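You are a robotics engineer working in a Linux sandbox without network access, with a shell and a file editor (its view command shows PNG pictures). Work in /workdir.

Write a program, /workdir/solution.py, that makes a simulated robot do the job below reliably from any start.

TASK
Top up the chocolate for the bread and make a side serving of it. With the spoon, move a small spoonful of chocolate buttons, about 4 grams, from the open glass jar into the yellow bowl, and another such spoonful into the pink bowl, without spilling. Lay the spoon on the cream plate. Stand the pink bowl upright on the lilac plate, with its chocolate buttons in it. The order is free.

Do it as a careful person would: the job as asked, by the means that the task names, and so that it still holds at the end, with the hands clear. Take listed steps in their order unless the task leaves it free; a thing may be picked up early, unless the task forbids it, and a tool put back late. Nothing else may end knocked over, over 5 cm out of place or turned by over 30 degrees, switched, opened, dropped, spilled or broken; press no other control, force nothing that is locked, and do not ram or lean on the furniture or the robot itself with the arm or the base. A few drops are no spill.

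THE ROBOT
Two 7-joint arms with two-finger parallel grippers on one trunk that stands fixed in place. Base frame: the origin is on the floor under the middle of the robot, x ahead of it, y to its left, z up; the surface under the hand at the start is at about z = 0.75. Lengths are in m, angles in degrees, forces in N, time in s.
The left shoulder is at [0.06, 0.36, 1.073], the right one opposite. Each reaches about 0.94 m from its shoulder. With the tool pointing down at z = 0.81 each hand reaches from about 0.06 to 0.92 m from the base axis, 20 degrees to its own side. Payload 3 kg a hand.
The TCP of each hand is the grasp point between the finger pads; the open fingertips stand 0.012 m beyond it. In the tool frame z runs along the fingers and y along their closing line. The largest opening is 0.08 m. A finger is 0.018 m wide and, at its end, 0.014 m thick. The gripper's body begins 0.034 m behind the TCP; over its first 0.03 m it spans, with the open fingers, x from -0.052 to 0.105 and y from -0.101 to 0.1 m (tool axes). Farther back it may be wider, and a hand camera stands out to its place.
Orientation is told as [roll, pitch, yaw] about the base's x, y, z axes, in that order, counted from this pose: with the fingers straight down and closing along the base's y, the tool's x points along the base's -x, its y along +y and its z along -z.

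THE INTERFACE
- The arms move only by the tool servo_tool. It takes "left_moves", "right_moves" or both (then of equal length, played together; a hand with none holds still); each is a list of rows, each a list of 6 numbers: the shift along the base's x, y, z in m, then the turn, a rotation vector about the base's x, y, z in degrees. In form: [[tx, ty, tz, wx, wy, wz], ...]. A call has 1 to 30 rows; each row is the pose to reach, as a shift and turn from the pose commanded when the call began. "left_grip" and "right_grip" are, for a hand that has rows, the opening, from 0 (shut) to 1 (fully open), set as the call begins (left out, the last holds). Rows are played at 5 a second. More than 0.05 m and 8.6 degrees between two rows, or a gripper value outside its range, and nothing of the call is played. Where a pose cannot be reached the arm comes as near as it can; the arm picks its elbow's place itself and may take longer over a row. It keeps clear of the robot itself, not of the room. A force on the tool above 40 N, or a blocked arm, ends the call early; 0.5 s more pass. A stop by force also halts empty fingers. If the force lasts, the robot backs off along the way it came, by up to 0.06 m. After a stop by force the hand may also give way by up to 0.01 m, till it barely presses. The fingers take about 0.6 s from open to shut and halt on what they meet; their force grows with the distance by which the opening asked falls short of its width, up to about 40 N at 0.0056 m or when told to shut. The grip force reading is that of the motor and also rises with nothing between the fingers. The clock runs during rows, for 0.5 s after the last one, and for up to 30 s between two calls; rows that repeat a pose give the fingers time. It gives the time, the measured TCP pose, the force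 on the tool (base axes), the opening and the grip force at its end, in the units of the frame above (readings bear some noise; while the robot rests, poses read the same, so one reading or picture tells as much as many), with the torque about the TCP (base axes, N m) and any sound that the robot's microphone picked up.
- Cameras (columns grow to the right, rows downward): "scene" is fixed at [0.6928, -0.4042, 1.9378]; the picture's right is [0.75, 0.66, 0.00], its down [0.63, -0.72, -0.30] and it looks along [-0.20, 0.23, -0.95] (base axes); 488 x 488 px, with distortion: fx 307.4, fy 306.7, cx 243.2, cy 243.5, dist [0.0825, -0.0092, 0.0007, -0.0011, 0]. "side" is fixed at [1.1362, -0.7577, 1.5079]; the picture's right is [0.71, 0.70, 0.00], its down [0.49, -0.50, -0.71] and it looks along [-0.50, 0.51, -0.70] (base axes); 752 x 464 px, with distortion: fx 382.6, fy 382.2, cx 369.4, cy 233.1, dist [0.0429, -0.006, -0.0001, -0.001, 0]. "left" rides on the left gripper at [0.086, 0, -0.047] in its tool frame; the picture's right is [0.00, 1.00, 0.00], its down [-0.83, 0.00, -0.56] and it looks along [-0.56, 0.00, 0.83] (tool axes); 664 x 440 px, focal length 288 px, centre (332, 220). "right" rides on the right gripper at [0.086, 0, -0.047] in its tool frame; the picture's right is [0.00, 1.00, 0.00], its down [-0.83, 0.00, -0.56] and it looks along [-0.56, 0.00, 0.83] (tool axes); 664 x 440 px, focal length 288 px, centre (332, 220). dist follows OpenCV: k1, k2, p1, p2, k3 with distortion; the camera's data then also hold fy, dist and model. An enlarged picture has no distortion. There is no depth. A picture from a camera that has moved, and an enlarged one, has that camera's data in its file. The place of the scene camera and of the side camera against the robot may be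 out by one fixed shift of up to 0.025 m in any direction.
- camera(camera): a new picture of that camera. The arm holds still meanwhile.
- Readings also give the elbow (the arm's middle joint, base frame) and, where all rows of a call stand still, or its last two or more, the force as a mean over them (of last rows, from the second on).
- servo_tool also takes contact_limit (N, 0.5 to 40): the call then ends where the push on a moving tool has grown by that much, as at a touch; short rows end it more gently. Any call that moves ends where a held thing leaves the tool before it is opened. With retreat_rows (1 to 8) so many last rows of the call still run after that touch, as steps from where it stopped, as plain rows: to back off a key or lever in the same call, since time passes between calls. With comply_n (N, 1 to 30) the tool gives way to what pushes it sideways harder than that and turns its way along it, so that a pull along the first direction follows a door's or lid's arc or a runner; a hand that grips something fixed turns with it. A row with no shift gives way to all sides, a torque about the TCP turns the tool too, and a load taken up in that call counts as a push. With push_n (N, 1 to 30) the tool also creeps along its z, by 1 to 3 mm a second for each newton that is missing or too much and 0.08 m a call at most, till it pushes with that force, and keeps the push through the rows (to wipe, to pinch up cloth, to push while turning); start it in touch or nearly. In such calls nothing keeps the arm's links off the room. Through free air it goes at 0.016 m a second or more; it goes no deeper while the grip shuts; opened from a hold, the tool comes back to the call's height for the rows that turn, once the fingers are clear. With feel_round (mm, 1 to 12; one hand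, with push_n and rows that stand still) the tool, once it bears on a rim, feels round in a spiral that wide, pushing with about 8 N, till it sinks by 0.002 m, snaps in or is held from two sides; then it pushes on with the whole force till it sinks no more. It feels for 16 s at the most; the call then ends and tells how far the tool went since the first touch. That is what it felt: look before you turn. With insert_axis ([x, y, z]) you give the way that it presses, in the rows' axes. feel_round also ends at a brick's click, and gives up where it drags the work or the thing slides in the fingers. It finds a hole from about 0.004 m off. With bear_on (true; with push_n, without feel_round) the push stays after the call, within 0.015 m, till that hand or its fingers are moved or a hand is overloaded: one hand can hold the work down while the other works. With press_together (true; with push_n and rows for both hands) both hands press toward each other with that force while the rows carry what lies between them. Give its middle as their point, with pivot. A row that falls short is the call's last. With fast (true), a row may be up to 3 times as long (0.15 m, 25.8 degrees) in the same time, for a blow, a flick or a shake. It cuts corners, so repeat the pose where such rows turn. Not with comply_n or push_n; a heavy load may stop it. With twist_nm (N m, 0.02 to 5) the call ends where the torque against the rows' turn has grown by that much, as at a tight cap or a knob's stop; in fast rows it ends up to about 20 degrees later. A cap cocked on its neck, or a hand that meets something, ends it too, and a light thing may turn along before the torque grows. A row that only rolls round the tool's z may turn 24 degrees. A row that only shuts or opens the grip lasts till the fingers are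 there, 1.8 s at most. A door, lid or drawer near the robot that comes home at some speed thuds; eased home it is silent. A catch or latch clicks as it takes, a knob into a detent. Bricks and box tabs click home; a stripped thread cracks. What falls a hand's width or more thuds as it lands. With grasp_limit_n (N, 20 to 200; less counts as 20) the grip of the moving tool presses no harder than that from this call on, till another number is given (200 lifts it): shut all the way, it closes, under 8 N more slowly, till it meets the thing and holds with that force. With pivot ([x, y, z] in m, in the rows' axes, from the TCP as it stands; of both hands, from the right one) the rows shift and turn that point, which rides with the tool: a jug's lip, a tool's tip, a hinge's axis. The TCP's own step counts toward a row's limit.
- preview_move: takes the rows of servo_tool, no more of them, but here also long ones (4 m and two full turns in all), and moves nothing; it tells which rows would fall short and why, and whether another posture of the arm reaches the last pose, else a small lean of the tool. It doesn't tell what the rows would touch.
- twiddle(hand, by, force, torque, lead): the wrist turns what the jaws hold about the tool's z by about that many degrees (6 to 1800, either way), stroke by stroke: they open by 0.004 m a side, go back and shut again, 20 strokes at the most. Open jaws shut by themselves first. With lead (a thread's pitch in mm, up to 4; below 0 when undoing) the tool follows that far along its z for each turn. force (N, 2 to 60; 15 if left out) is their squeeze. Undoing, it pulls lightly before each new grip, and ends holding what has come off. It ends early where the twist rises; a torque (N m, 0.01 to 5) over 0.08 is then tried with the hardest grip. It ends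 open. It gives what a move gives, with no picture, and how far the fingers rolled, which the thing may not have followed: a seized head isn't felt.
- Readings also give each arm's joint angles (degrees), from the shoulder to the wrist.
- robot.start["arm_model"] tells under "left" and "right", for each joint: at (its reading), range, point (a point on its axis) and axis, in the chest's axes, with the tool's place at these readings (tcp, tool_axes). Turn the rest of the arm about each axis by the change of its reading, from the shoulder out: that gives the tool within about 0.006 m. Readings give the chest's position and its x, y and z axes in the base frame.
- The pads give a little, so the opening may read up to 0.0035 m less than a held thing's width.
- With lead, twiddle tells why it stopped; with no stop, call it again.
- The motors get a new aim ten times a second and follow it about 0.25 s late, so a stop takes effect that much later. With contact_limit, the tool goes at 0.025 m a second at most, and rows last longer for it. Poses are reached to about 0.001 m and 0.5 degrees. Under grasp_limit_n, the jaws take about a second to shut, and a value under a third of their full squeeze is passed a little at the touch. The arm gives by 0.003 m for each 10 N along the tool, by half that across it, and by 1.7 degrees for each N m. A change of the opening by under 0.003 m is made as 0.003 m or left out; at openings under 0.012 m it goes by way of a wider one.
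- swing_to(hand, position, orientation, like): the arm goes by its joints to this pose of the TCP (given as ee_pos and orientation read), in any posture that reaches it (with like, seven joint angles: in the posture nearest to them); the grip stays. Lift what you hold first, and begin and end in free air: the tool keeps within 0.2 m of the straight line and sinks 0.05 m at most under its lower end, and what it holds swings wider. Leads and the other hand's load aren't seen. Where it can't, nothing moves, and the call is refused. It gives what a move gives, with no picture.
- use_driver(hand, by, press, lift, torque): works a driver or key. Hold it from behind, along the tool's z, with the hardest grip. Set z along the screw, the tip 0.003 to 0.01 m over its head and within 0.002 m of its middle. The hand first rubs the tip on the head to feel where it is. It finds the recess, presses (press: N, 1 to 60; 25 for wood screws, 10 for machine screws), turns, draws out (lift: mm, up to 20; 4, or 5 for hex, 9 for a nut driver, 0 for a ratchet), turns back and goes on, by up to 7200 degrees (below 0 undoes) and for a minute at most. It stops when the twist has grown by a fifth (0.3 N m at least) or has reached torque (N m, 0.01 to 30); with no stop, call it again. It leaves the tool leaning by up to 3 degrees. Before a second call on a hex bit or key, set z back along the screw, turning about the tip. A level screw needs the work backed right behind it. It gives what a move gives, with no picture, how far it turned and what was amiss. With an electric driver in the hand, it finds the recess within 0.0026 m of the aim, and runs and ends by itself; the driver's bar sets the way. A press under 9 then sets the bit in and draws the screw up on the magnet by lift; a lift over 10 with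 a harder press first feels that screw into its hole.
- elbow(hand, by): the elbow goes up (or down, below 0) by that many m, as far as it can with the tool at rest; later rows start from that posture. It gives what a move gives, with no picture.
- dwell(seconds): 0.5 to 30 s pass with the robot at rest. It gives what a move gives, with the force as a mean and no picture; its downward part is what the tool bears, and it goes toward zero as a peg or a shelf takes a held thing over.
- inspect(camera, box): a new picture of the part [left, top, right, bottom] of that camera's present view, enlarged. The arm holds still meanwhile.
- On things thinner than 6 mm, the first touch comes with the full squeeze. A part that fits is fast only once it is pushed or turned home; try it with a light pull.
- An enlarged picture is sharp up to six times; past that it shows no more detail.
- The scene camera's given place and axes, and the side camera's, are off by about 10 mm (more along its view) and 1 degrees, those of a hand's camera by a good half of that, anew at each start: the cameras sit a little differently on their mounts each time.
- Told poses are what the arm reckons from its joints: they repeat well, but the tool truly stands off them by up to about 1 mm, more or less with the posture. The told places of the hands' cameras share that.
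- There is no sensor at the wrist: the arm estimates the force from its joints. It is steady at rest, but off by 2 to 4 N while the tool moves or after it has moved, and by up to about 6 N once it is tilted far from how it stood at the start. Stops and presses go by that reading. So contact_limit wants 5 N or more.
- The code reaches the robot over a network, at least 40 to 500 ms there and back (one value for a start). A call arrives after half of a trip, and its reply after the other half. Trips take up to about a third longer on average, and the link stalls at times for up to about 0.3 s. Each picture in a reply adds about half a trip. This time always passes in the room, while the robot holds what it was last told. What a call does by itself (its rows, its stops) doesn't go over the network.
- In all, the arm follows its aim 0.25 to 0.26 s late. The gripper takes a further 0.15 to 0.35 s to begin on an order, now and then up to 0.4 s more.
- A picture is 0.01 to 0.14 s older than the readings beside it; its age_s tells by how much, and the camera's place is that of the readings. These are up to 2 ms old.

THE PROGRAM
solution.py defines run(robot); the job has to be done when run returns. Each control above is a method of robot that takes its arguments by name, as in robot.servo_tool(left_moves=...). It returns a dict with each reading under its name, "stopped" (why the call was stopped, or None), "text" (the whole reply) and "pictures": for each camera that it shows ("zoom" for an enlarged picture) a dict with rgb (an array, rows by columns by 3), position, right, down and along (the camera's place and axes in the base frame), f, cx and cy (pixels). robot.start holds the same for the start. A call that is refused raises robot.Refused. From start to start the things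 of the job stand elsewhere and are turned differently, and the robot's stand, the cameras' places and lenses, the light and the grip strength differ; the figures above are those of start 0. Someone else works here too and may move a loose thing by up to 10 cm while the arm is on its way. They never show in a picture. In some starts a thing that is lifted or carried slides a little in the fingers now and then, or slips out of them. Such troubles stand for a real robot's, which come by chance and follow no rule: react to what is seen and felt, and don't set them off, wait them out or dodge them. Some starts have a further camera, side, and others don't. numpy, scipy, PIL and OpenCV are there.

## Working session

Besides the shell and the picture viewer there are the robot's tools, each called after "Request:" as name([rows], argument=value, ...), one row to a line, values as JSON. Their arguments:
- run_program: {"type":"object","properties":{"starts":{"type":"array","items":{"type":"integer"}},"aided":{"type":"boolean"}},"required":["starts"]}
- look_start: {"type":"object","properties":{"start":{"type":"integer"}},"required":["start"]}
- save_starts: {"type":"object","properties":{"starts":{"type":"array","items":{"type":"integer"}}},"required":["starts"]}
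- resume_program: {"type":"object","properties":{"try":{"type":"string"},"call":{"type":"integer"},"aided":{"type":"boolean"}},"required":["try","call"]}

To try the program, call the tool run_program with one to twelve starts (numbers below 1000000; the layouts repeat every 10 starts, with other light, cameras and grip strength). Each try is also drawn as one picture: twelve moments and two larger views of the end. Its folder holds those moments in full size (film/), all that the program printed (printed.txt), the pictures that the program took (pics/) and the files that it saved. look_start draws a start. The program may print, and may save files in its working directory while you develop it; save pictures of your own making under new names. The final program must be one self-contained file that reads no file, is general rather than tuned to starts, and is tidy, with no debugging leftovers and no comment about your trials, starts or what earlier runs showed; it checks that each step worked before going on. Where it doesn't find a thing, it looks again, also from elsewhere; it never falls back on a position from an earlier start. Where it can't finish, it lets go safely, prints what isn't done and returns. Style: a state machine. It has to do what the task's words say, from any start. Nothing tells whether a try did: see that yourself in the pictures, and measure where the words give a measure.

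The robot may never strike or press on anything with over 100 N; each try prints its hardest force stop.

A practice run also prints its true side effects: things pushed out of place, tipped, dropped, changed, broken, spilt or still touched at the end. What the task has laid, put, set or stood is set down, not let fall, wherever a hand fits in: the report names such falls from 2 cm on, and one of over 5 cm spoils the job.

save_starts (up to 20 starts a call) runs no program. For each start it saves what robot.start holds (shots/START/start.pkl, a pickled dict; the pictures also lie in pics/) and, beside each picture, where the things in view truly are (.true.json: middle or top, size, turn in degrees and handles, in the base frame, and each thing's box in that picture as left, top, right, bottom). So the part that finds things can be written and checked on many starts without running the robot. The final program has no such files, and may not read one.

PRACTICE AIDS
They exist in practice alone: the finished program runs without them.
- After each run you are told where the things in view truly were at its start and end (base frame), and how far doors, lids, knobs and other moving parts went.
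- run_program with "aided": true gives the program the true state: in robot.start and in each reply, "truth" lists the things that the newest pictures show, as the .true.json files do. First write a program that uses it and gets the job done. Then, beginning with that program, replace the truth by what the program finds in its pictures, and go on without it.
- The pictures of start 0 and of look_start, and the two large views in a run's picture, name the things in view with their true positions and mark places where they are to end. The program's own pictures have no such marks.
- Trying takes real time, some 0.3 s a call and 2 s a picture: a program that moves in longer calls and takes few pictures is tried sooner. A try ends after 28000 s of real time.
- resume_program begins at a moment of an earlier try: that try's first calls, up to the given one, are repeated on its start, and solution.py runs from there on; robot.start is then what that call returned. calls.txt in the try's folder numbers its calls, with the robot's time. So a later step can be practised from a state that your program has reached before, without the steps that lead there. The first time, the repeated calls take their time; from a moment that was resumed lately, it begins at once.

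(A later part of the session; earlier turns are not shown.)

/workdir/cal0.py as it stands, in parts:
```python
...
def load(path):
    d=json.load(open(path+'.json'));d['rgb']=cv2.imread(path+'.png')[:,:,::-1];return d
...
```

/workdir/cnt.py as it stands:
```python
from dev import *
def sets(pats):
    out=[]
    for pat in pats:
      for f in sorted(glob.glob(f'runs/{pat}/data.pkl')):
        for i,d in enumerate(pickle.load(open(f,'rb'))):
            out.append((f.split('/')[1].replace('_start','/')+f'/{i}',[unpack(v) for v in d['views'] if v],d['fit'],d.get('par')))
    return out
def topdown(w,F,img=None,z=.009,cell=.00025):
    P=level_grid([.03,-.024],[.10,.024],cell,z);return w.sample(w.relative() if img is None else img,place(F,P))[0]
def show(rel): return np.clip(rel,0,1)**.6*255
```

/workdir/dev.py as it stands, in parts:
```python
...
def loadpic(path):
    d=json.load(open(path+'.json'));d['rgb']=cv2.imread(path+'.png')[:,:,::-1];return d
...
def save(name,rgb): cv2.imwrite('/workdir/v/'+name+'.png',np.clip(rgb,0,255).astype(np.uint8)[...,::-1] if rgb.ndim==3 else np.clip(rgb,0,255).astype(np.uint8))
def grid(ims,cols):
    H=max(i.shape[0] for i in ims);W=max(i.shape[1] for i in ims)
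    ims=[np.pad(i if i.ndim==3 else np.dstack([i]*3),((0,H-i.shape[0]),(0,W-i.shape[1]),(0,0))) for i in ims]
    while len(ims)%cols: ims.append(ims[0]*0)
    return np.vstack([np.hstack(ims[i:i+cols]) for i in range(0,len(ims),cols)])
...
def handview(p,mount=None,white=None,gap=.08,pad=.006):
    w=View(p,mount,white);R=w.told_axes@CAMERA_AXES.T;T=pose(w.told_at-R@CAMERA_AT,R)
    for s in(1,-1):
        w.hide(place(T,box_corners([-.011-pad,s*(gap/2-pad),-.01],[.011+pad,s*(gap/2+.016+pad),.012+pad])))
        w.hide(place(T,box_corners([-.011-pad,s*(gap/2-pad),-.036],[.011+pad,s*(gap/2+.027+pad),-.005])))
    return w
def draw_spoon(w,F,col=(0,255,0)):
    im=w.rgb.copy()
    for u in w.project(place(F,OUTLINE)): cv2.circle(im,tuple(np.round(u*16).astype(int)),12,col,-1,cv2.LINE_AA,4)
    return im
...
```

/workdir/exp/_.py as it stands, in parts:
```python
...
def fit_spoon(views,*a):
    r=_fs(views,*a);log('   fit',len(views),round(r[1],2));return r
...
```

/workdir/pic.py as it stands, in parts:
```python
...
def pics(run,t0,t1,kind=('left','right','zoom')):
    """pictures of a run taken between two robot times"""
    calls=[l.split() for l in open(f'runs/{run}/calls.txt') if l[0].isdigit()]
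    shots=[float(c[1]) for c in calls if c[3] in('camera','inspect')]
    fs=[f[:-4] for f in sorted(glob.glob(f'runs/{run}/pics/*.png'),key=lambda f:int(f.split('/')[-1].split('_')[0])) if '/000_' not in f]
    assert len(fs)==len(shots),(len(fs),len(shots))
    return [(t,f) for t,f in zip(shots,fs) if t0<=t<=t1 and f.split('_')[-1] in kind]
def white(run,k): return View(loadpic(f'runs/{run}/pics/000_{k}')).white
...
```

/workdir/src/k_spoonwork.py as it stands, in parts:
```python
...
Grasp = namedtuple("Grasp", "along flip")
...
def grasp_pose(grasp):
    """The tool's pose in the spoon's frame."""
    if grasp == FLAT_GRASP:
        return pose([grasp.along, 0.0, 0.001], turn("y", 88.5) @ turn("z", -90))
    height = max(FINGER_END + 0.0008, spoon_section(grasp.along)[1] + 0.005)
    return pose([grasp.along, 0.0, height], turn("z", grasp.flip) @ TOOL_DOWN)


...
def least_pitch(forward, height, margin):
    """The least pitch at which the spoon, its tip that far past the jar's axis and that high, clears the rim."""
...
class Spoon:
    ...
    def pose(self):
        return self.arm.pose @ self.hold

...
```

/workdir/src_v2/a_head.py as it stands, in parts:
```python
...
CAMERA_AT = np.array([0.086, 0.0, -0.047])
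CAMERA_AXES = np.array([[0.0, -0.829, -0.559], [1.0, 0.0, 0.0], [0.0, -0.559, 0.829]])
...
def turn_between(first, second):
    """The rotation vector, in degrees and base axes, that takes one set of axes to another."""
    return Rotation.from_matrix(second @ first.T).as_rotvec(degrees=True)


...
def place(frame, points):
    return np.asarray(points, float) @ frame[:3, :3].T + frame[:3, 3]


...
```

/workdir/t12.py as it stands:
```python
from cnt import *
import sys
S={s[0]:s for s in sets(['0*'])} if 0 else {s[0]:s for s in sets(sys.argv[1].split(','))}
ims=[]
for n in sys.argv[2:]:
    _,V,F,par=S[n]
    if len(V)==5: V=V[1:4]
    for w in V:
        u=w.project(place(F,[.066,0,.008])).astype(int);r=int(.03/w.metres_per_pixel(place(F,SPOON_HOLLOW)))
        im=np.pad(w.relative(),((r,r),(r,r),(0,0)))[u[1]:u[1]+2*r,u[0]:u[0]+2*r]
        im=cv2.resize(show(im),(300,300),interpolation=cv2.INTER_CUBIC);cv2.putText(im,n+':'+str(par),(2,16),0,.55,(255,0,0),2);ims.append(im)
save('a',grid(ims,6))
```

View /workdir/runs/018_start7/end.png

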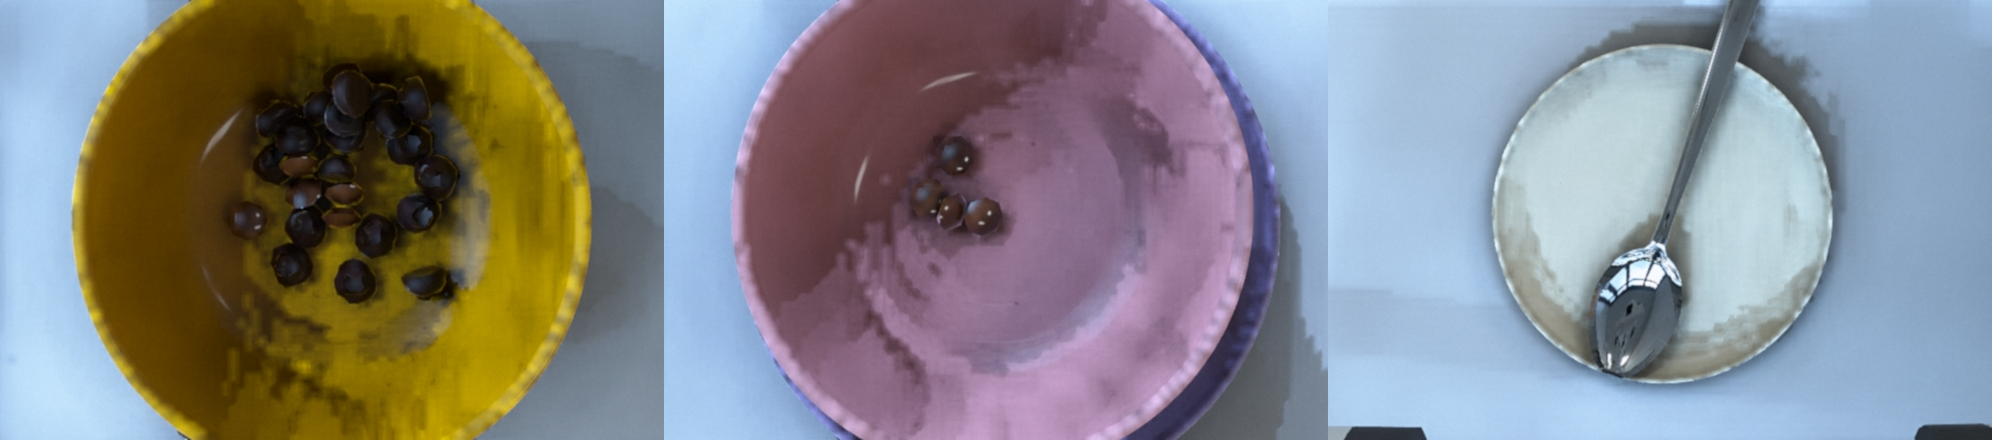

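```bash
cd /workdir && export OMP_NUM_THREADS=1 && python t12.py '018*' 018/7/1 018/7/2 018/7/3 018/7/4 018/7/7 018/7/9 018/7/10 018/7/11 018/7/12 018/7/14 && cat dev.py | head -40
```

```text
import glob,json,pickle,sys
src=''.join(open(f).read() for f in sorted(glob.glob('/workdir/src/[a-y]_*.py')))
exec(compile(src,'allsrc','exec'))
def loadpic(path):
    d=json.load(open(path+'.json'));d['rgb']=cv2.imread(path+'.png')[:,:,::-1];return d
def start(s): return pickle.load(open(f'/workdir/shots/{s}/start.pkl','rb'))
def truth(s):
    T={}
    for t in json.load(open(f'/workdir/shots/{s}/pics/000_scene.true.json'))['things']:
        n=t['name']
        if n=='plate': n='lilac' if 'cream' in T else 'cream'
        n={'glass jar':'jar','yellow bowl':'yellow','pink bowl':'pink'}.get(n,n)
        if 'chip' not in n: T.setdefault(n,t)
    return T
def save(name,rgb): cv2.imwrite('/workdir/v/'+name+'.png',np.clip(rgb,0,255).astype(np.uint8)[...,::-1] if rgb.ndim==3 else np.clip(rgb,0,255).astype(np.uint8))
def grid(ims,cols):
    H=max(i.shape[0] for i in ims);W=max(i.shape[1] for i in ims)
    ims=[np.pad(i if i.ndim==3 else np.dstack([i]*3),((0,H-i.shape[0]),(0,W-i.shape[1]),(0,0))) for i in ims]
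    while len(ims)%cols: ims.append(ims[0]*0)
    return np.vstack([np.hstack(ims[i:i+cols]) for i in range(0,len(ims),cols)])
np.set_printoptions(precision=4,suppress=True,linewidth=160)
NM={'jar':'jar','yellow':'yellow bowl','pink':'pink bowl','cream':'cream plate','lilac':'lilac plate'}
def handview(p,mount=None,white=None,gap=.08,pad=.006):
    w=View(p,mount,white);R=w.told_axes@CAMERA_AXES.T;T=pose(w.told_at-R@CAMERA_AT,R)
    for s in(1,-1):
        w.hide(place(T,box_corners([-.011-pad,s*(gap/2-pad),-.01],[.011+pad,s*(gap/2+.016+pad),.012+pad])))
        w.hide(place(T,box_corners([-.011-pad,s*(gap/2-pad),-.036],[.011+pad,s*(gap/2+.027+pad),-.005])))
    return w
def draw_spoon(w,F,col=(0,255,0)):
    im=w.rgb.copy()
    for u in w.project(place(F,OUTLINE)): cv2.circle(im,tuple(np.round(u*16).astype(int)),12,col,-1,cv2.LINE_AA,4)
    return im
def unpack(d):
    v=View.__new__(View);v.__dict__.update(d);v.rgb=cv2.imdecode(d['rgb'],1);v.clear=cv2.imdecode(d['clear'],0);return v
```

View /workdir/v/a.png

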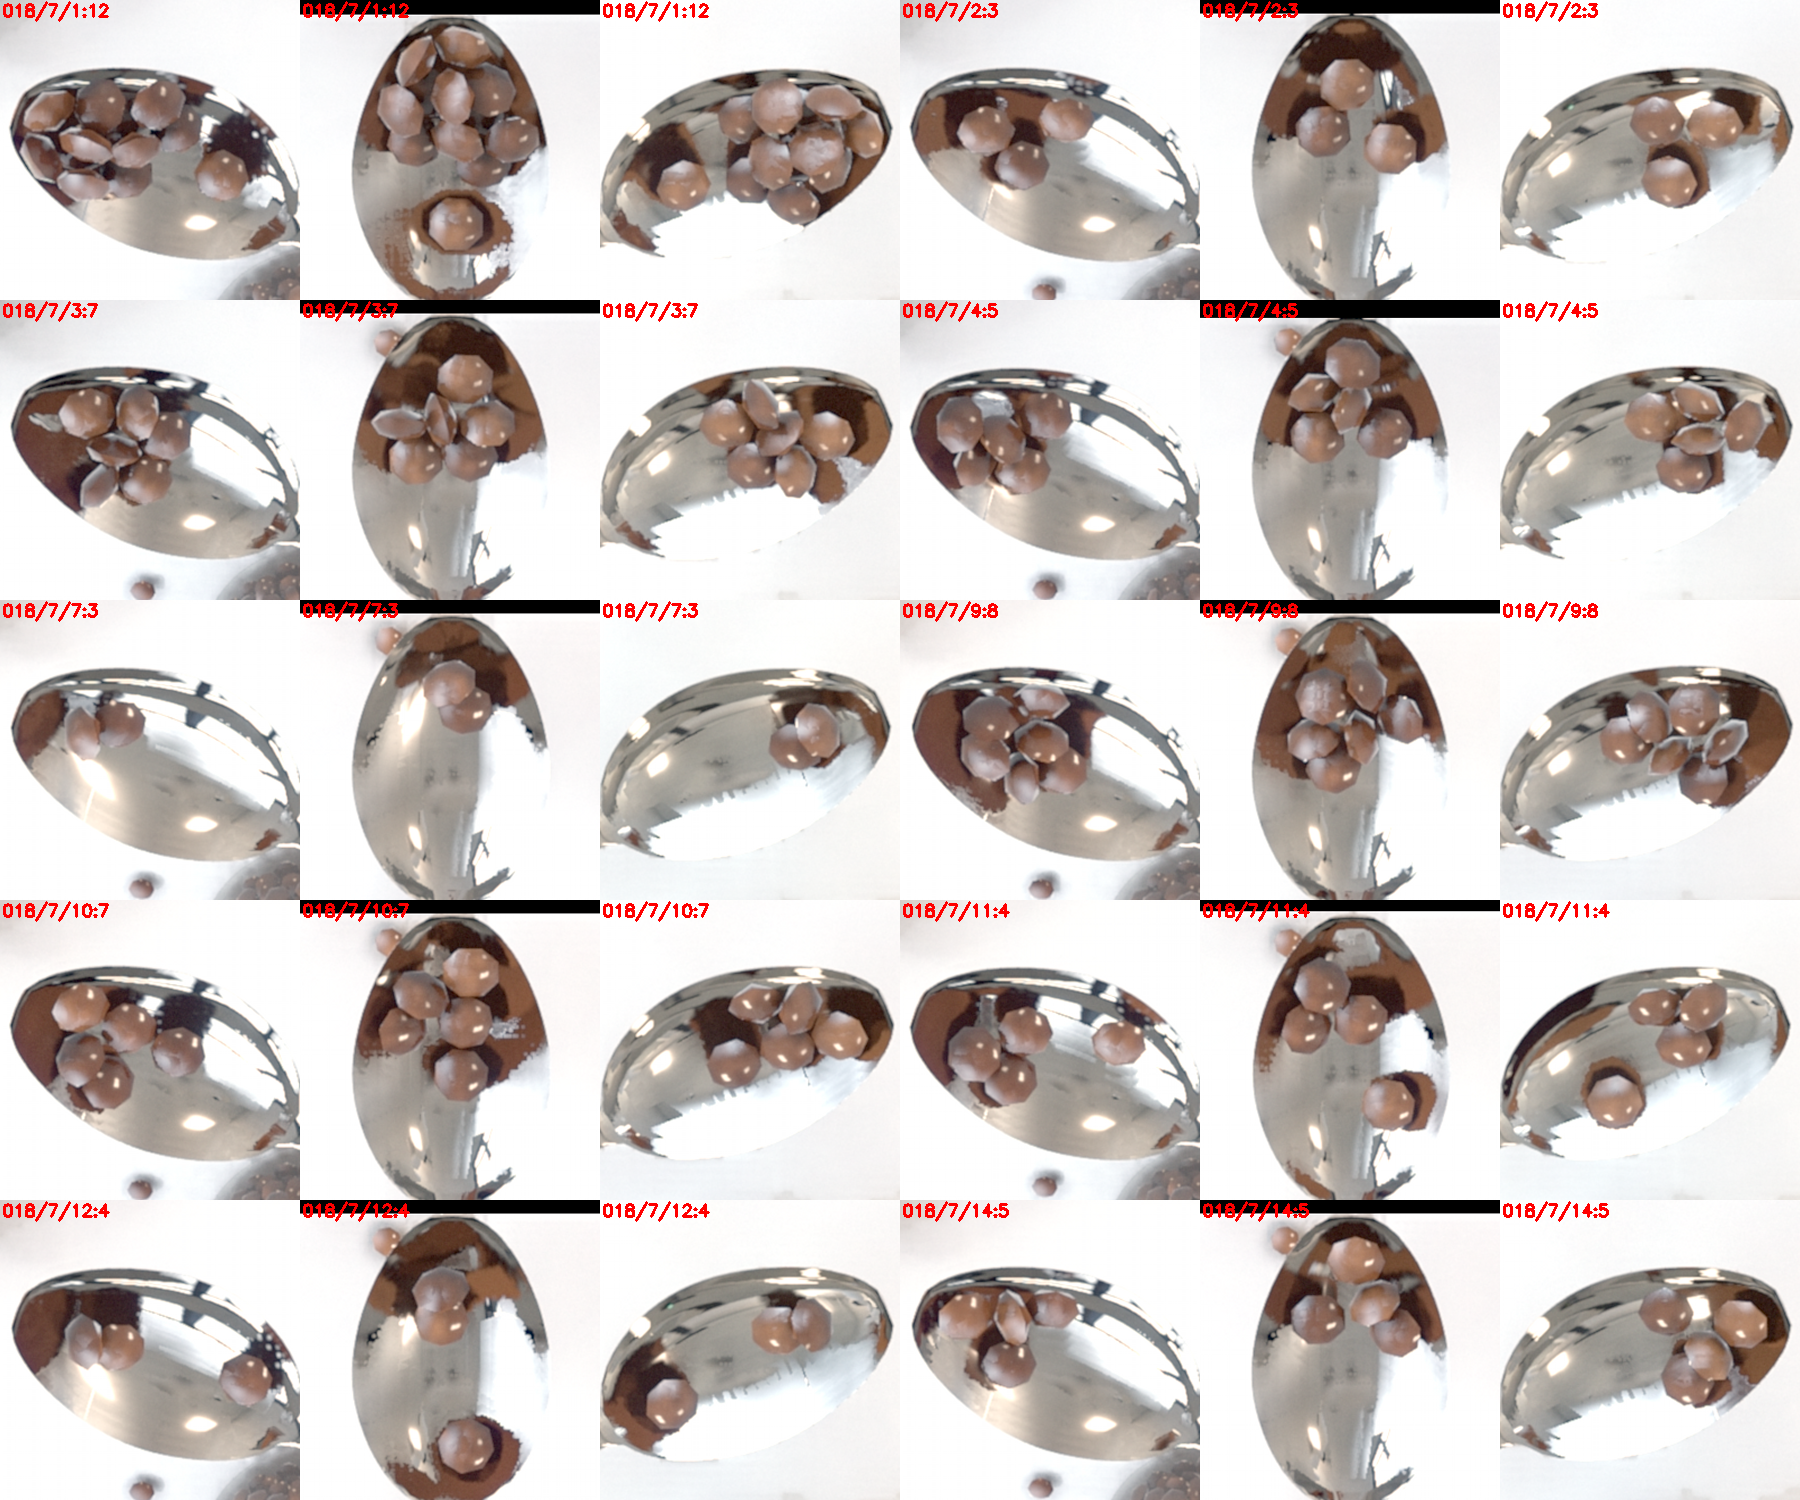

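```bash
cd /workdir && nproc && free -g | head -2 && cat pic.py && cat src/m_bowl.py && sed -n 1,3p runs/018_start7/calls.txt | cut -c1-200; python -c "import torch" ; python -c "import sklearn"; python -c "import numba"; which gcc cc
```

```text
2
               total        used        free      shared  buff/cache   available
Mem:               3           0           3           0           0           3
from dev import *
def pics(run,t0,t1,kind=('left','right','zoom')):
    """pictures of a run taken between two robot times"""
    calls=[l.split() for l in open(f'runs/{run}/calls.txt') if l[0].isdigit()]
    shots=[float(c[1]) for c in calls if c[3] in('camera','inspect')]
    fs=[f[:-4] for f in sorted(glob.glob(f'runs/{run}/pics/*.png'),key=lambda f:int(f.split('/')[-1].split('_')[0])) if '/000_' not in f]
    assert len(fs)==len(shots),(len(fs),len(shots))
    return [(t,f) for t,f in zip(shots,fs) if t0<=t<=t1 and f.split('_')[-1] in kind]
def white(run,k): return View(loadpic(f'runs/{run}/pics/000_{k}')).white
if __name__=='__main__':
    run,t0,t1=sys.argv[1],float(sys.argv[2]),float(sys.argv[3]);sc=float(sys.argv[4]) if len(sys.argv)>4 else .6
    ims=[]
    for t,f in pics(run,t0,t1):
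        im=cv2.resize(cv2.imread(f+'.png')[...,::-1],None,fx=sc,fy=sc,interpolation=cv2.INTER_AREA);cv2.putText(im,f'{t} '+f.split('/')[-1],(4,16),0,.5,(255,255,0),1);ims.append(im)
    save('a',grid(ims,int(2.6/sc)))


BOWL_POINTS = np.array([radius * flat(angle) + UP * height for angle in range(0, 360, 20)
                        for radius, height in ((0.024, 0.0), (0.042, 0.008), (0.055, 0.025), (0.062, 0.051))])


def rim_grasp(azimuth, flip):
    """The tool's pose, from the bowl's foot, with the fingers along both sides of its wall."""
    spin = turn("z", azimuth)
    return pose(spin @ [0.055, 0.0, 0.035], spin @ turn("y", 15.5) @ turn("z", 90 + flip) @ TOOL_DOWN)


class Bowl:
    """Handles the pink bowl; hold is its pose in the frame of the tool that has it."""

    def __init__(self, rig, finder):
        self.rig, self.room, self.finder = rig, rig.room, finder
        self.arm, self.hold = None, None

    @property
    def pose(self):
        return self.arm.pose @ self.hold

    @property
    def gripped(self):
        return 0.0012 < self.arm.gap < 0.008

    def check_grip(self):
        if not self.gripped:
            raise Trouble("the pink bowl is not in the fingers")

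    def let_go(self):
        """Open the fingers, note about where the bowl is left, and draw the hand back."""
        arm, foot = self.arm, self.pose[:3, 3]
        arm.grip(0.02)
        on_plate = span(foot, self.room.things["lilac plate"]) < 0.04
        self.room.things["pink bowl"] = np.r_[foot[:2], self.room.table + PLATE_FLOOR * on_plate]
        self.arm, arm.load, arm.laden = None, np.zeros((0, 3)), False
        arm.send(between(arm.pose, shifted(arm.pose, -0.06 * arm.pose[:3, 2]), 0.01))
        arm.grip(0.08)

    def way(self, arm, joints, bowl, hold, foot, room=JOINT_ROOM):
        """The tool's poses that carry the bowl upright, and no higher than need be, to over a place; or None."""
        tool, heading = np.linalg.inv(hold), bearing(bowl[:3, 0])
        body = np.r_[BOWL_POINTS, place(tool, HAND_POINTS)]
        for height in (0.035, 0.065, 0.13):
            options = []
            for by in sorted(range(-120, 121, 20), key=abs):
                start = pose(np.r_[bowl[:2, 3], self.room.table + height], bowl[:3, :3])
                end = pose(np.r_[foot[:2], start[2, 3]], turn("z", heading + by))
                down = pose(foot, end[:3, :3])
                free = self.room.clearance(place(down @ tool, HAND_POINTS), but=("pink bowl",))
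                if free < 0.005 or any(self.room.clearance(place(step, body), but=("pink bowl",)) < 0.012
                                       for step in between(start, end)):
                    continue
                ease = arm.ease(joints, [step @ tool for step in through([bowl, start, end, down], 0.05, 12.0)], 0.0)
                if ease >= room:
                    options.append((min(ease, 15.0) + 500 * min(free, 0.02) - abs(by) / 100, by, [start @ tool, end @ tool]))
                    if options[-1][0] > 23.0:
                        break
            if options:
                return max(options)[2]
        return None

    def choose_grasp(self, foot):
        """An arm, its grasp and its posture by which the bowl can be taken and brought to a place."""
        bowl, options = pose(self.room.things["pink bowl"]), []
        for arm in (self.rig.right, self.rig.left):
            for grasp in (rim_grasp(azimuth, flip) for azimuth in range(0, 360, 20) for flip in (0, 180)):
                goal = bowl @ grasp
                fingers = np.concatenate([box_corners(*box) for box in finger_boxes(0.03)])
                free = self.room.clearance(place(goal, np.r_[HAND_POINTS, fingers]), but=("pink bowl",))
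                joints = arm.posture(goal, 0.004, whole=False) if free > 0.004 else None
                ease = -1.0 if joints is None else arm.ease(joints, between(goal, shifted(goal, 0.17 * UP)), 0.0)
                if ease > JOINT_ROOM:
                    options.append((min(ease, 20.0) + 1000 * min(free, 0.015) + 30 * (arm is self.rig.right), arm, grasp, joints))
        for _, arm, grasp, joints in sorted(options, key=lambda option: -option[0]):
            if self.way(arm, joints, bowl, np.linalg.inv(grasp), foot):
                return arm, grasp, joints
        raise Trouble("the pink bowl can't be brought to the lilac plate")

    def pick(self, foot):
        """Take the bowl by its rim, to bring it to a place; tells whether it was still there."""
        arm, grasp, joints = self.choose_grasp(foot)
        goal = pose(self.room.things["pink bowl"]) @ grasp
        arm.hover(goal, joints, shifted(goal, 0.07 * UP))
        if self.finder.doubts(arm.look(), "pink bowl"):
            return False
        arm.move(shifted(goal, -0.04 * goal[:3, 2]), 0.015, opening=0.03)
        if self.finder.doubts(arm.look(), "pink bowl"):
            return False
        arm.move(goal, 0.004, contact_limit=7)
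        arm.grip(0.0)
        arm.grip(0.0)
        self.arm, self.hold = arm, np.linalg.inv(grasp)
        arm.load, arm.laden = place(self.hold, BOWL_POINTS), True
        del self.room.things["pink bowl"]
        self.check_grip()
        arm.move(shifted(goal, 0.02 * UP), 0.004)
        self.check_grip()
        return True

    def way_to(self, foot):
        return self.way(self.arm, self.arm.joints, self.pose, self.hold, foot, 0.0)

    def free_place(self):
        """The nearest place on bare table to which the bowl can be brought, or None."""
        spots = level_grid(WORK_LOW, WORK_HIGH, 0.02, self.room.table).reshape(-1, 3)
        spots = spots[self.room.on_table(spots[:, None] + BOWL_POINTS[::4])]
        outline = BOWL_POINTS * [1, 1, 0] + 0.016 * UP
        free = [spot for spot in spots if self.room.clearance(spot + outline) > 0.015]
        free.sort(key=lambda spot: span(spot, self.pose[:3, 3]))
        return next((spot for spot in free[:40] if self.way_to(spot)), None)

    def stand(self, foot, plate=None):
        """Carry the bowl to a place and set it down; tells whether the plate there, if any, was still there."""
        arm, way = self.arm, self.way_to(foot)
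        if way is None:
            raise Trouble("there is no free way for the pink bowl")
        arm.move(way[0], 0.008)
        arm.move(way[1], 0.015, 4.0)
        for height in (self.pose[2, 3] - foot[2], 0.014):
            arm.move(shifted(arm.pose, UP * (foot[2] + height - self.pose[2, 3])), 0.005, contact_limit=8)
            self.check_grip()
            if plate and self.finder.doubts(arm.look(), plate):
                return False
        self.set_down(0.028)
        return True

    def set_down(self, by):
        """Lower the bowl till it touches, by so far at the most, and let go."""
        touched = self.arm.send(between(self.arm.pose, shifted(self.arm.pose, -by * UP), 0.0006), contact_limit=6)
        if not touched:
            raise Trouble("the pink bowl touched nothing")
        self.let_go()

    def look_for(self, plate):
        """Hold the bowl aside, so that the camera sees round the plate's old place, and measure the plate."""
        arm = self.arm
        arm.move(shifted(arm.pose, UP * (self.room.table + 0.13 - self.pose[2, 3])), 0.01)
        for _ in range(3):
            centre = self.room.things[plate]
            way = between(arm.pose, shifted(arm.pose, (centre - place(arm.pose, CAMERA_AT)) * [1, 1, 0]), 0.015)
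            while way and arm.ease(arm.joints, way) < JOINT_ROOM:
                way.pop()
            arm.send([arm.pose] + way)
            self.check_grip()
            if self.finder.measure(arm, plate):
                return
            if span(centre, self.room.things[plate]) < 0.015:
                self.finder.search([plate], centre)

    def on_plate(self):
        """Look whether the bowl stands upright in the middle of the lilac plate."""
        bowl, plate = self.finder.locate("pink bowl"), self.room.things["lilac plate"]
        if span(bowl, plate) > 0.022:
            return False
        arm = self.finder.go_and_see(plate, 0.3, dips=(48, 58))
        if arm is None:
            raise Trouble("the pink bowl can't be looked at")
        view = arm.look()
        view.hide(bowl + BOWL_POINTS)
        return not self.finder.doubts(view, "lilac plate")
1 1.9 s swing_to
2 2.1 s camera
3 5.2 s swing_toTraceback (most recent call last):
  File "<string>", line 1, in <module>
    import torch
ModuleNotFoundError: No module named 'torch'
Traceback (most recent call last):
  File "<string>", line 1, in <module>
    import sklearn
ModuleNotFoundError: No module named 'sklearn'
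Traceback (most recent call last):
  File "<string>", line 1, in <module>
    import numba
ModuleNotFoundError: No module named 'numba'
which: no gcc in (/usr/local/sbin:/usr/local/bin:/usr/sbin:/usr/bin:/sbin:/bin)
which: no cc in (/usr/local/sbin:/usr/local/bin:/usr/sbin:/usr/bin:/sbin:/bin)
```

```bash
cd /workdir && ls runs/018_start7/pics | grep -v json | wc -l; grep -n -E "camera|inspect" runs/018_start7/calls.txt | awk '{print}' | cut -c1-90 | sed -n '150,175p'
```

```text
284
431:431 839.2 s camera
433:433 841.6 s camera
436:436 845.2 s camera
440:440 851.0 s camera
442:442 853.4 s camera
444:444 855.8 s camera
446:446 858.9 s camera
448:448 861.6 s camera
452:452 868.5 s camera
455:455 874.9 s camera
457:457 877.7 s camera
459:459 880.3 s camera
463:463 884.5 s camera
466:466 887.7 s camera
468:468 889.9 s camera
470:470 892.5 s camera
472:472 894.7 s camera
474:474 898.4 s camera
481:481 907.7 s camera
484:484 910.7 s camera
486:486 913.0 s camera
488:488 915.3 s camera
490:490 917.3 s camera
493:493 920.9 s camera
497:497 926.7 s camera
499:499 928.9 s camera
```

```bash
cd /workdir && export OMP_NUM_THREADS=1 && python - <<'E'
from pic import *
run='018_start7'
ims=[]
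for a,b in ((128,145),(758,790),(1140,1180),(1335,1352)):
    ps=pics(run,a,b,('right','zoom'))
    for t,f in ps[-3:]:
        im=cv2.resize(cv2.imread(f+'.png')[...,::-1],None,fx=.7,fy=.7,interpolation=cv2.INTER_AREA);cv2.putText(im,f'{t} '+f.split('/')[-1],(4,16),0,.5,(255,255,0),1);ims.append(im)
save('a',grid(ims,3))
E
```

```text
(no output)
```

View /workdir/v/a.png

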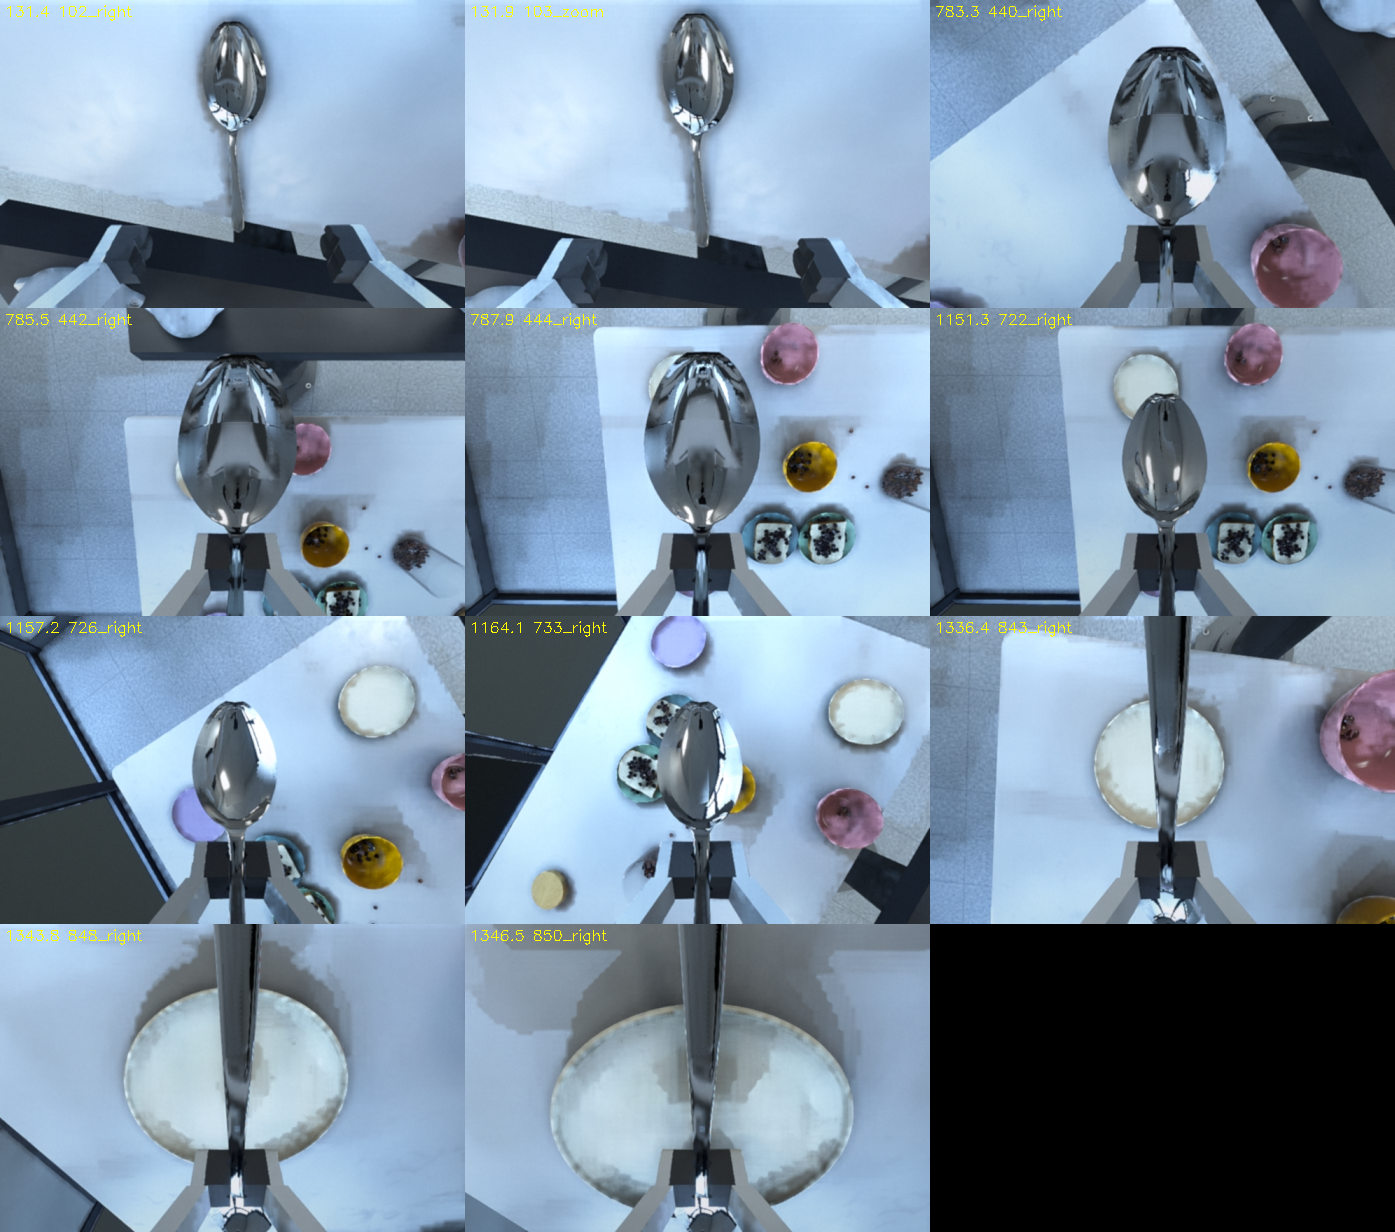

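```bash
cd /workdir && export OMP_NUM_THREADS=1 && cat > t15.py <<'E'
from pic import *
run='018_start7'
d=pickle.load(open(f'runs/{run}/data.pkl','rb'))[0]['views'][0]
mount=np.r_[(d['at']-d['told_at'])@d['told_axes'],cv2.Rodrigues(d['told_axes'].T@d['axes'])[0].ravel()];print(mount)
W=white(run,'right');ims=[]
for a,b,g in ((783,784,180),(787,788,180),(850,852,180),(1000,1010,180),(1080,1090,180),(1151,1152,180),(1164,1165,180),(1336,1337,0),(1343,1344,0)):
    t,f=pics(run,a,b,('right',))[0]
    w=handview(loadpic(f),mount,W,gap=.0055,pad=.002);R=w.told_axes@CAMERA_AXES.T;T=pose(w.told_at-R@CAMERA_AT,R)
    G=Grasp(.014,g);F0=T@np.linalg.inv(grasp_pose(G));piv=grasp_pose(G)[:3,3]
    F,s=fit_spoon([w],F0,(.004,.0005,.003,2,10,2),piv)
    S=np.linalg.inv(F0)@F
    print(t,round(s,2),((place(S,piv)-piv)*1000).round(1),turn_between(np.eye(3),S[:3,:3]).round(1))
    ims.append(cv2.resize(draw_spoon(w,F),None,fx=.7,fy=.7,interpolation=cv2.INTER_AREA))
save('a',grid(ims,3))
E
python t15.py
```

```text
[-0.0004  0.0014  0.0063 -0.0013 -0.0019  0.003 ]
783.3 0.3 [-4.9 -0.  -3.3] [-2.9  1.3  0.4]
787.9 0.42 [-4.1 -1.6 -3.3] [-2.7  3.7  1.9]
851.0 0.24 [-2.1 -0.4  0.3] [-0.8 37.6  0.2]
1001.8 0.18 [-4.  -1.2 -5. ] [-1.5  7.   2.7]
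1083.2 0.32 [-4.7 -1.4 -1.1] [-0.9 36.2  2.3]
1151.3 0.18 [-4.3 -0.3 -3.5] [0.2 5.3 4.5]
1164.1 0.25 [ 6.5 -1.7 -6. ] [  0.3 -22.4   2.9]
1336.4 0.24 [ 3.7  0.6 -0.4] [ 1.8 -4.1  0.6]
1343.8 0.25 [2.9 0.7 1. ] [ 1.4 -5.5  0.6]
```

View /workdir/v/a.png

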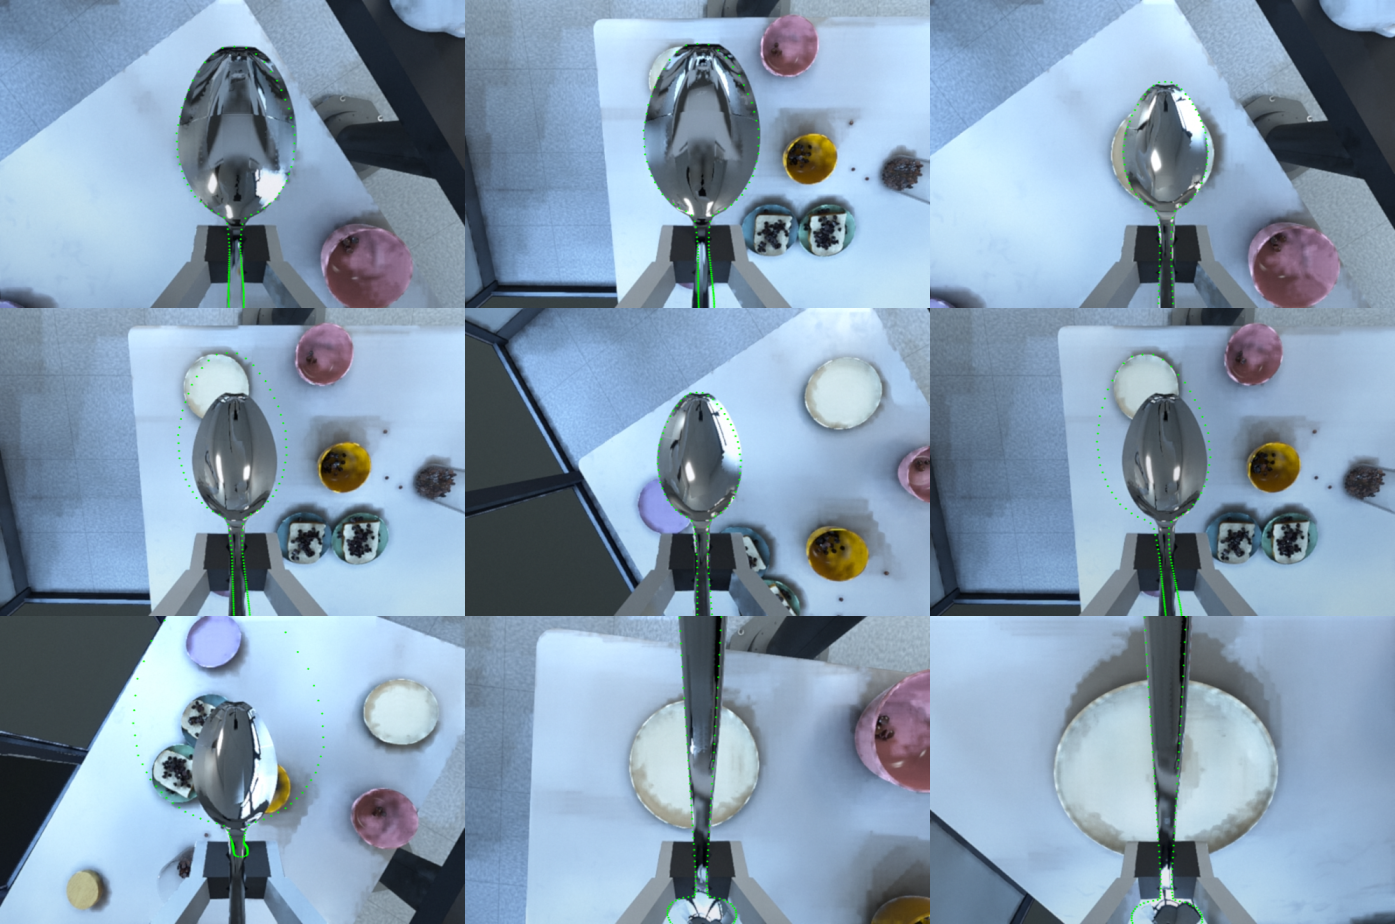

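```bash
cd /workdir && export OMP_NUM_THREADS=1 && cat sub.py && python - <<'E'
from dev import *
for f,h in ((.04,.016),(.04,.03),(.04,.05),(.04,.065),(.04,.075),(.04,.08),(.036,.082),(.032,.086),(.028,.092),(.025,.1),(.023,.11),(.022,.125),(.02,.135)):
    print(f,h,[least_pitch(f,h,m) for m in (.004,.006,.008,.012)])
E
grep -c . runs/018_start7/calls.txt; cat t8.py; cat fake.py | head -60
```

```text
def sub(path, old, new, count=1):
    path={'A':'a_head','B':'b_kin','C':'c_view','E':'e_round','F':'f_spoon','G':'g_arm','H':'h_count','I':'i_find','K':'k_spoonwork','M':'m_bowl','P':'p_job'}.get(path) and '/workdir/src/'+{'A':'a_head','B':'b_kin','C':'c_view','E':'e_round','F':'f_spoon','G':'g_arm','H':'h_count','I':'i_find','K':'k_spoonwork','M':'m_bowl','P':'p_job'}[path]+'.py' or path
    s=open(path).read(); assert s.count(old)>=1, (path, old); open(path,'w').write(s.replace(old,new,count))
0.04 0.016 [np.float64(52.5), np.float64(53.5), np.float64(54.0), np.float64(56.0)]
0.04 0.03 [np.float64(47.0), np.float64(48.0), np.float64(49.0), np.float64(51.0)]
0.04 0.05 [np.float64(38.0), np.float64(39.0), np.float64(40.5), np.float64(42.5)]
0.04 0.065 [np.float64(30.0), np.float64(31.0), np.float64(32.5), np.float64(35.0)]
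0.04 0.075 [np.float64(24.0), np.float64(25.5), np.float64(26.5), np.float64(29.0)]
0.04 0.08 [np.float64(21.0), np.float64(22.0), np.float64(23.5), np.float64(26.0)]
0.036 0.082 [np.float64(20.0), np.float64(21.5), np.float64(23.0), np.float64(25.5)]
0.032 0.086 [np.float64(17.5), np.float64(19.0), np.float64(20.5), np.float64(23.5)]
0.028 0.092 [np.float64(13.5), np.float64(15.5), np.float64(17.0), np.float64(20.0)]
0.025 0.1 [np.float64(9.0), np.float64(9.5), np.float64(11.0), np.float64(14.5)]
0.023 0.11 [np.float64(5.0), np.float64(6.0), np.float64(6.5), np.float64(8.0)]
0.022 0.125 [np.float64(0.0), np.float64(1.0), np.float64(1.5), np.float64(3.0)]
0.02 0.135 [np.float64(0.0), np.float64(0.0), np.float64(0.0), np.float64(0.0)]
834
from fake import *
import time
from multiprocessing import Pool
def job_for(n):
    job=Job(Fake(n));T=truth(n);room=job.room
    for k,N in NM.items(): room.things[N]=np.array([*T[k]['centre'][:2],.75])
    room.spoon=pose([*T['spoon']['centre'][:2],.75],turn('z',T['spoon']['yaw']))
    s=10+n
    wh={k:View(loadpic(f'runs/007_start{s}/pics/000_{k}')).white for k in('left','right')}
    for f in [f[:-4] for f in sorted(glob.glob(f'runs/007_start{s}/pics/*.png'))]:
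        k=f.split('_')[-1]
        if k in wh and '/000_' not in f: room.note_ground(handview(loadpic(f),None,wh[k]))
    return job
def hold(job,arm,g):
    job.spoon.note_hold(arm,g,np.linalg.inv(grasp_pose(g)));job.room.spoon=None
def one(n,k=0):
    job=job_for(n);sp=job.spoon;room=job.room;L,R=job.rig.left,job.rig.right;o=[n];t=time.process_time()
    Arm.look=lambda *a:1;Finder.doubts=lambda *a:False;Finder.measure=lambda *a:True;Spoon.check_grip=lambda s:None
    ap=Spoon.approach
    def approach(s,name,stroke,exactly):
        h=ap(s,name,stroke,exactly);o.append('%s%d/%d'%(name[0],h,s.ease(s.poses(stroke,room.things[name],h))));return h
    sp.approach=lambda *a,**k:approach(sp,*a,**k)
    def views():
        sp.show();o.append('v'+''.join('+' if sp.view(*s) else '-' for s in((-65, 62), (0, 72), (65, 62))))
    try:
        S=room.spoon
        o+=[''.join(a.side[0] if sp.can_take(a,g,S) else '-' for g in EDGE_GRASPS for a in(L,R))]
        if not any(sp.can_take(a,g,S) for a,g in job.takers()):
            arm,g=next((a,g) for g in EDGE_GRASPS for a in(L,R) if sp.can_take(a,g,S));hold(job,arm,g)
            f=sp.free_place(job.takers());o+=['free',None if f is None else (f[:2,3].round(2).tolist(),round(bearing(f[:3,0])))]
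        hold(job,R,GIVING_GRASPS[n%2 ^ k]);sp.hand_over(FLAT_GRASP);o+=['h',round(bearing(sp.pose[:3,0])),round(L.chain.room(L.joints))]
        views();sp.scoop(.014,.04);views();sp.scoop(.014,.04);views();sp.pour('yellow bowl',88);views();L.laden=False;sp.scoop(.014,.04);views();sp.pour('pink bowl',88);views();L.laden=False
        job.served={k:5 for k in job.served};job.hand_back();p=sp.place_on('cream plate',R,sp.grasp);o+=['plate',sp.grasp.flip,round(bearing(p[:3,0]))];sp.lay(p)
        foot=room.things['lilac plate']+UP*PLATE_FLOOR
        arm,g,j=job.bowl.choose_grasp(foot);o+=['bowl',arm.side]
    except (Trouble,TypeError) as e: o+=[e]
    return ' '.join(map(str,o+[round(time.process_time()-t)]))
if __name__=='__main__':
    for l in Pool(2).starmap(one,[(n,k) for k in(0,1) for n in range(10)]): print(l)
# kinematic stand-in for planning tests
from dev import *
class Fake:
    class Refused(Exception): pass
    def __init__(s,n=0):
        s.start=start(n);s.ch={k:Chain(s.start['arm_model'][k],np.array(s.start['chest position'])) for k in('left','right')}
        s.q={k:np.array(s.start[k+'_joint angles'],float) for k in s.ch};s.gap={k:.08 for k in s.ch};s.start.update(s.read());s.n=0
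    def read(s):
        o={'stopped':None}
        for k in s.ch:
            T=s.ch[k].forward(s.q[k])[0]
            o.update({k+'_ee_pos':T[:3,3],k+'_orientation':Rotation.from_matrix(T[:3,:3]@TOOL_DOWN).as_euler('xyz',degrees=True),k+'_joint angles':s.q[k],k+'_finger_gap':s.gap[k]})
        return o
    def servo_tool(s,**o):
        s.n+=1
        for k in s.ch:
            if k+'_moves' in o:
                T=s.ch[k].forward(s.q[k])[0]
                if k+'_grip' in o: s.gap[k]=max(.0095,o[k+'_grip']*.08)
                for r in o[k+'_moves']:
                    q=s.ch[k].solve(pose(T[:3,3]+r[:3],Rotation.from_rotvec(r[3:],degrees=True).as_matrix()@T[:3,:3]),s.q[k])
                    if q is not None: s.q[k]=q
        return s.read()
    def swing_to(s,hand,position,orientation,like):
        s.n+=1;s.q[hand]=s.ch[hand].solve(pose(position,Rotation.from_euler('xyz',orientation,degrees=True).as_matrix()@TOOL_DOWN),like);return s.read()
def rig_for(n):
    rig=Rig(Fake(n));T=truth(n)
    for k,N in NM.items(): rig.room.things[N]=np.array([*T[k]['centre'][:2],.75])
    return rig,pose([*T['spoon']['centre'][:2],.75],turn('z',T['spoon']['yaw']))
```

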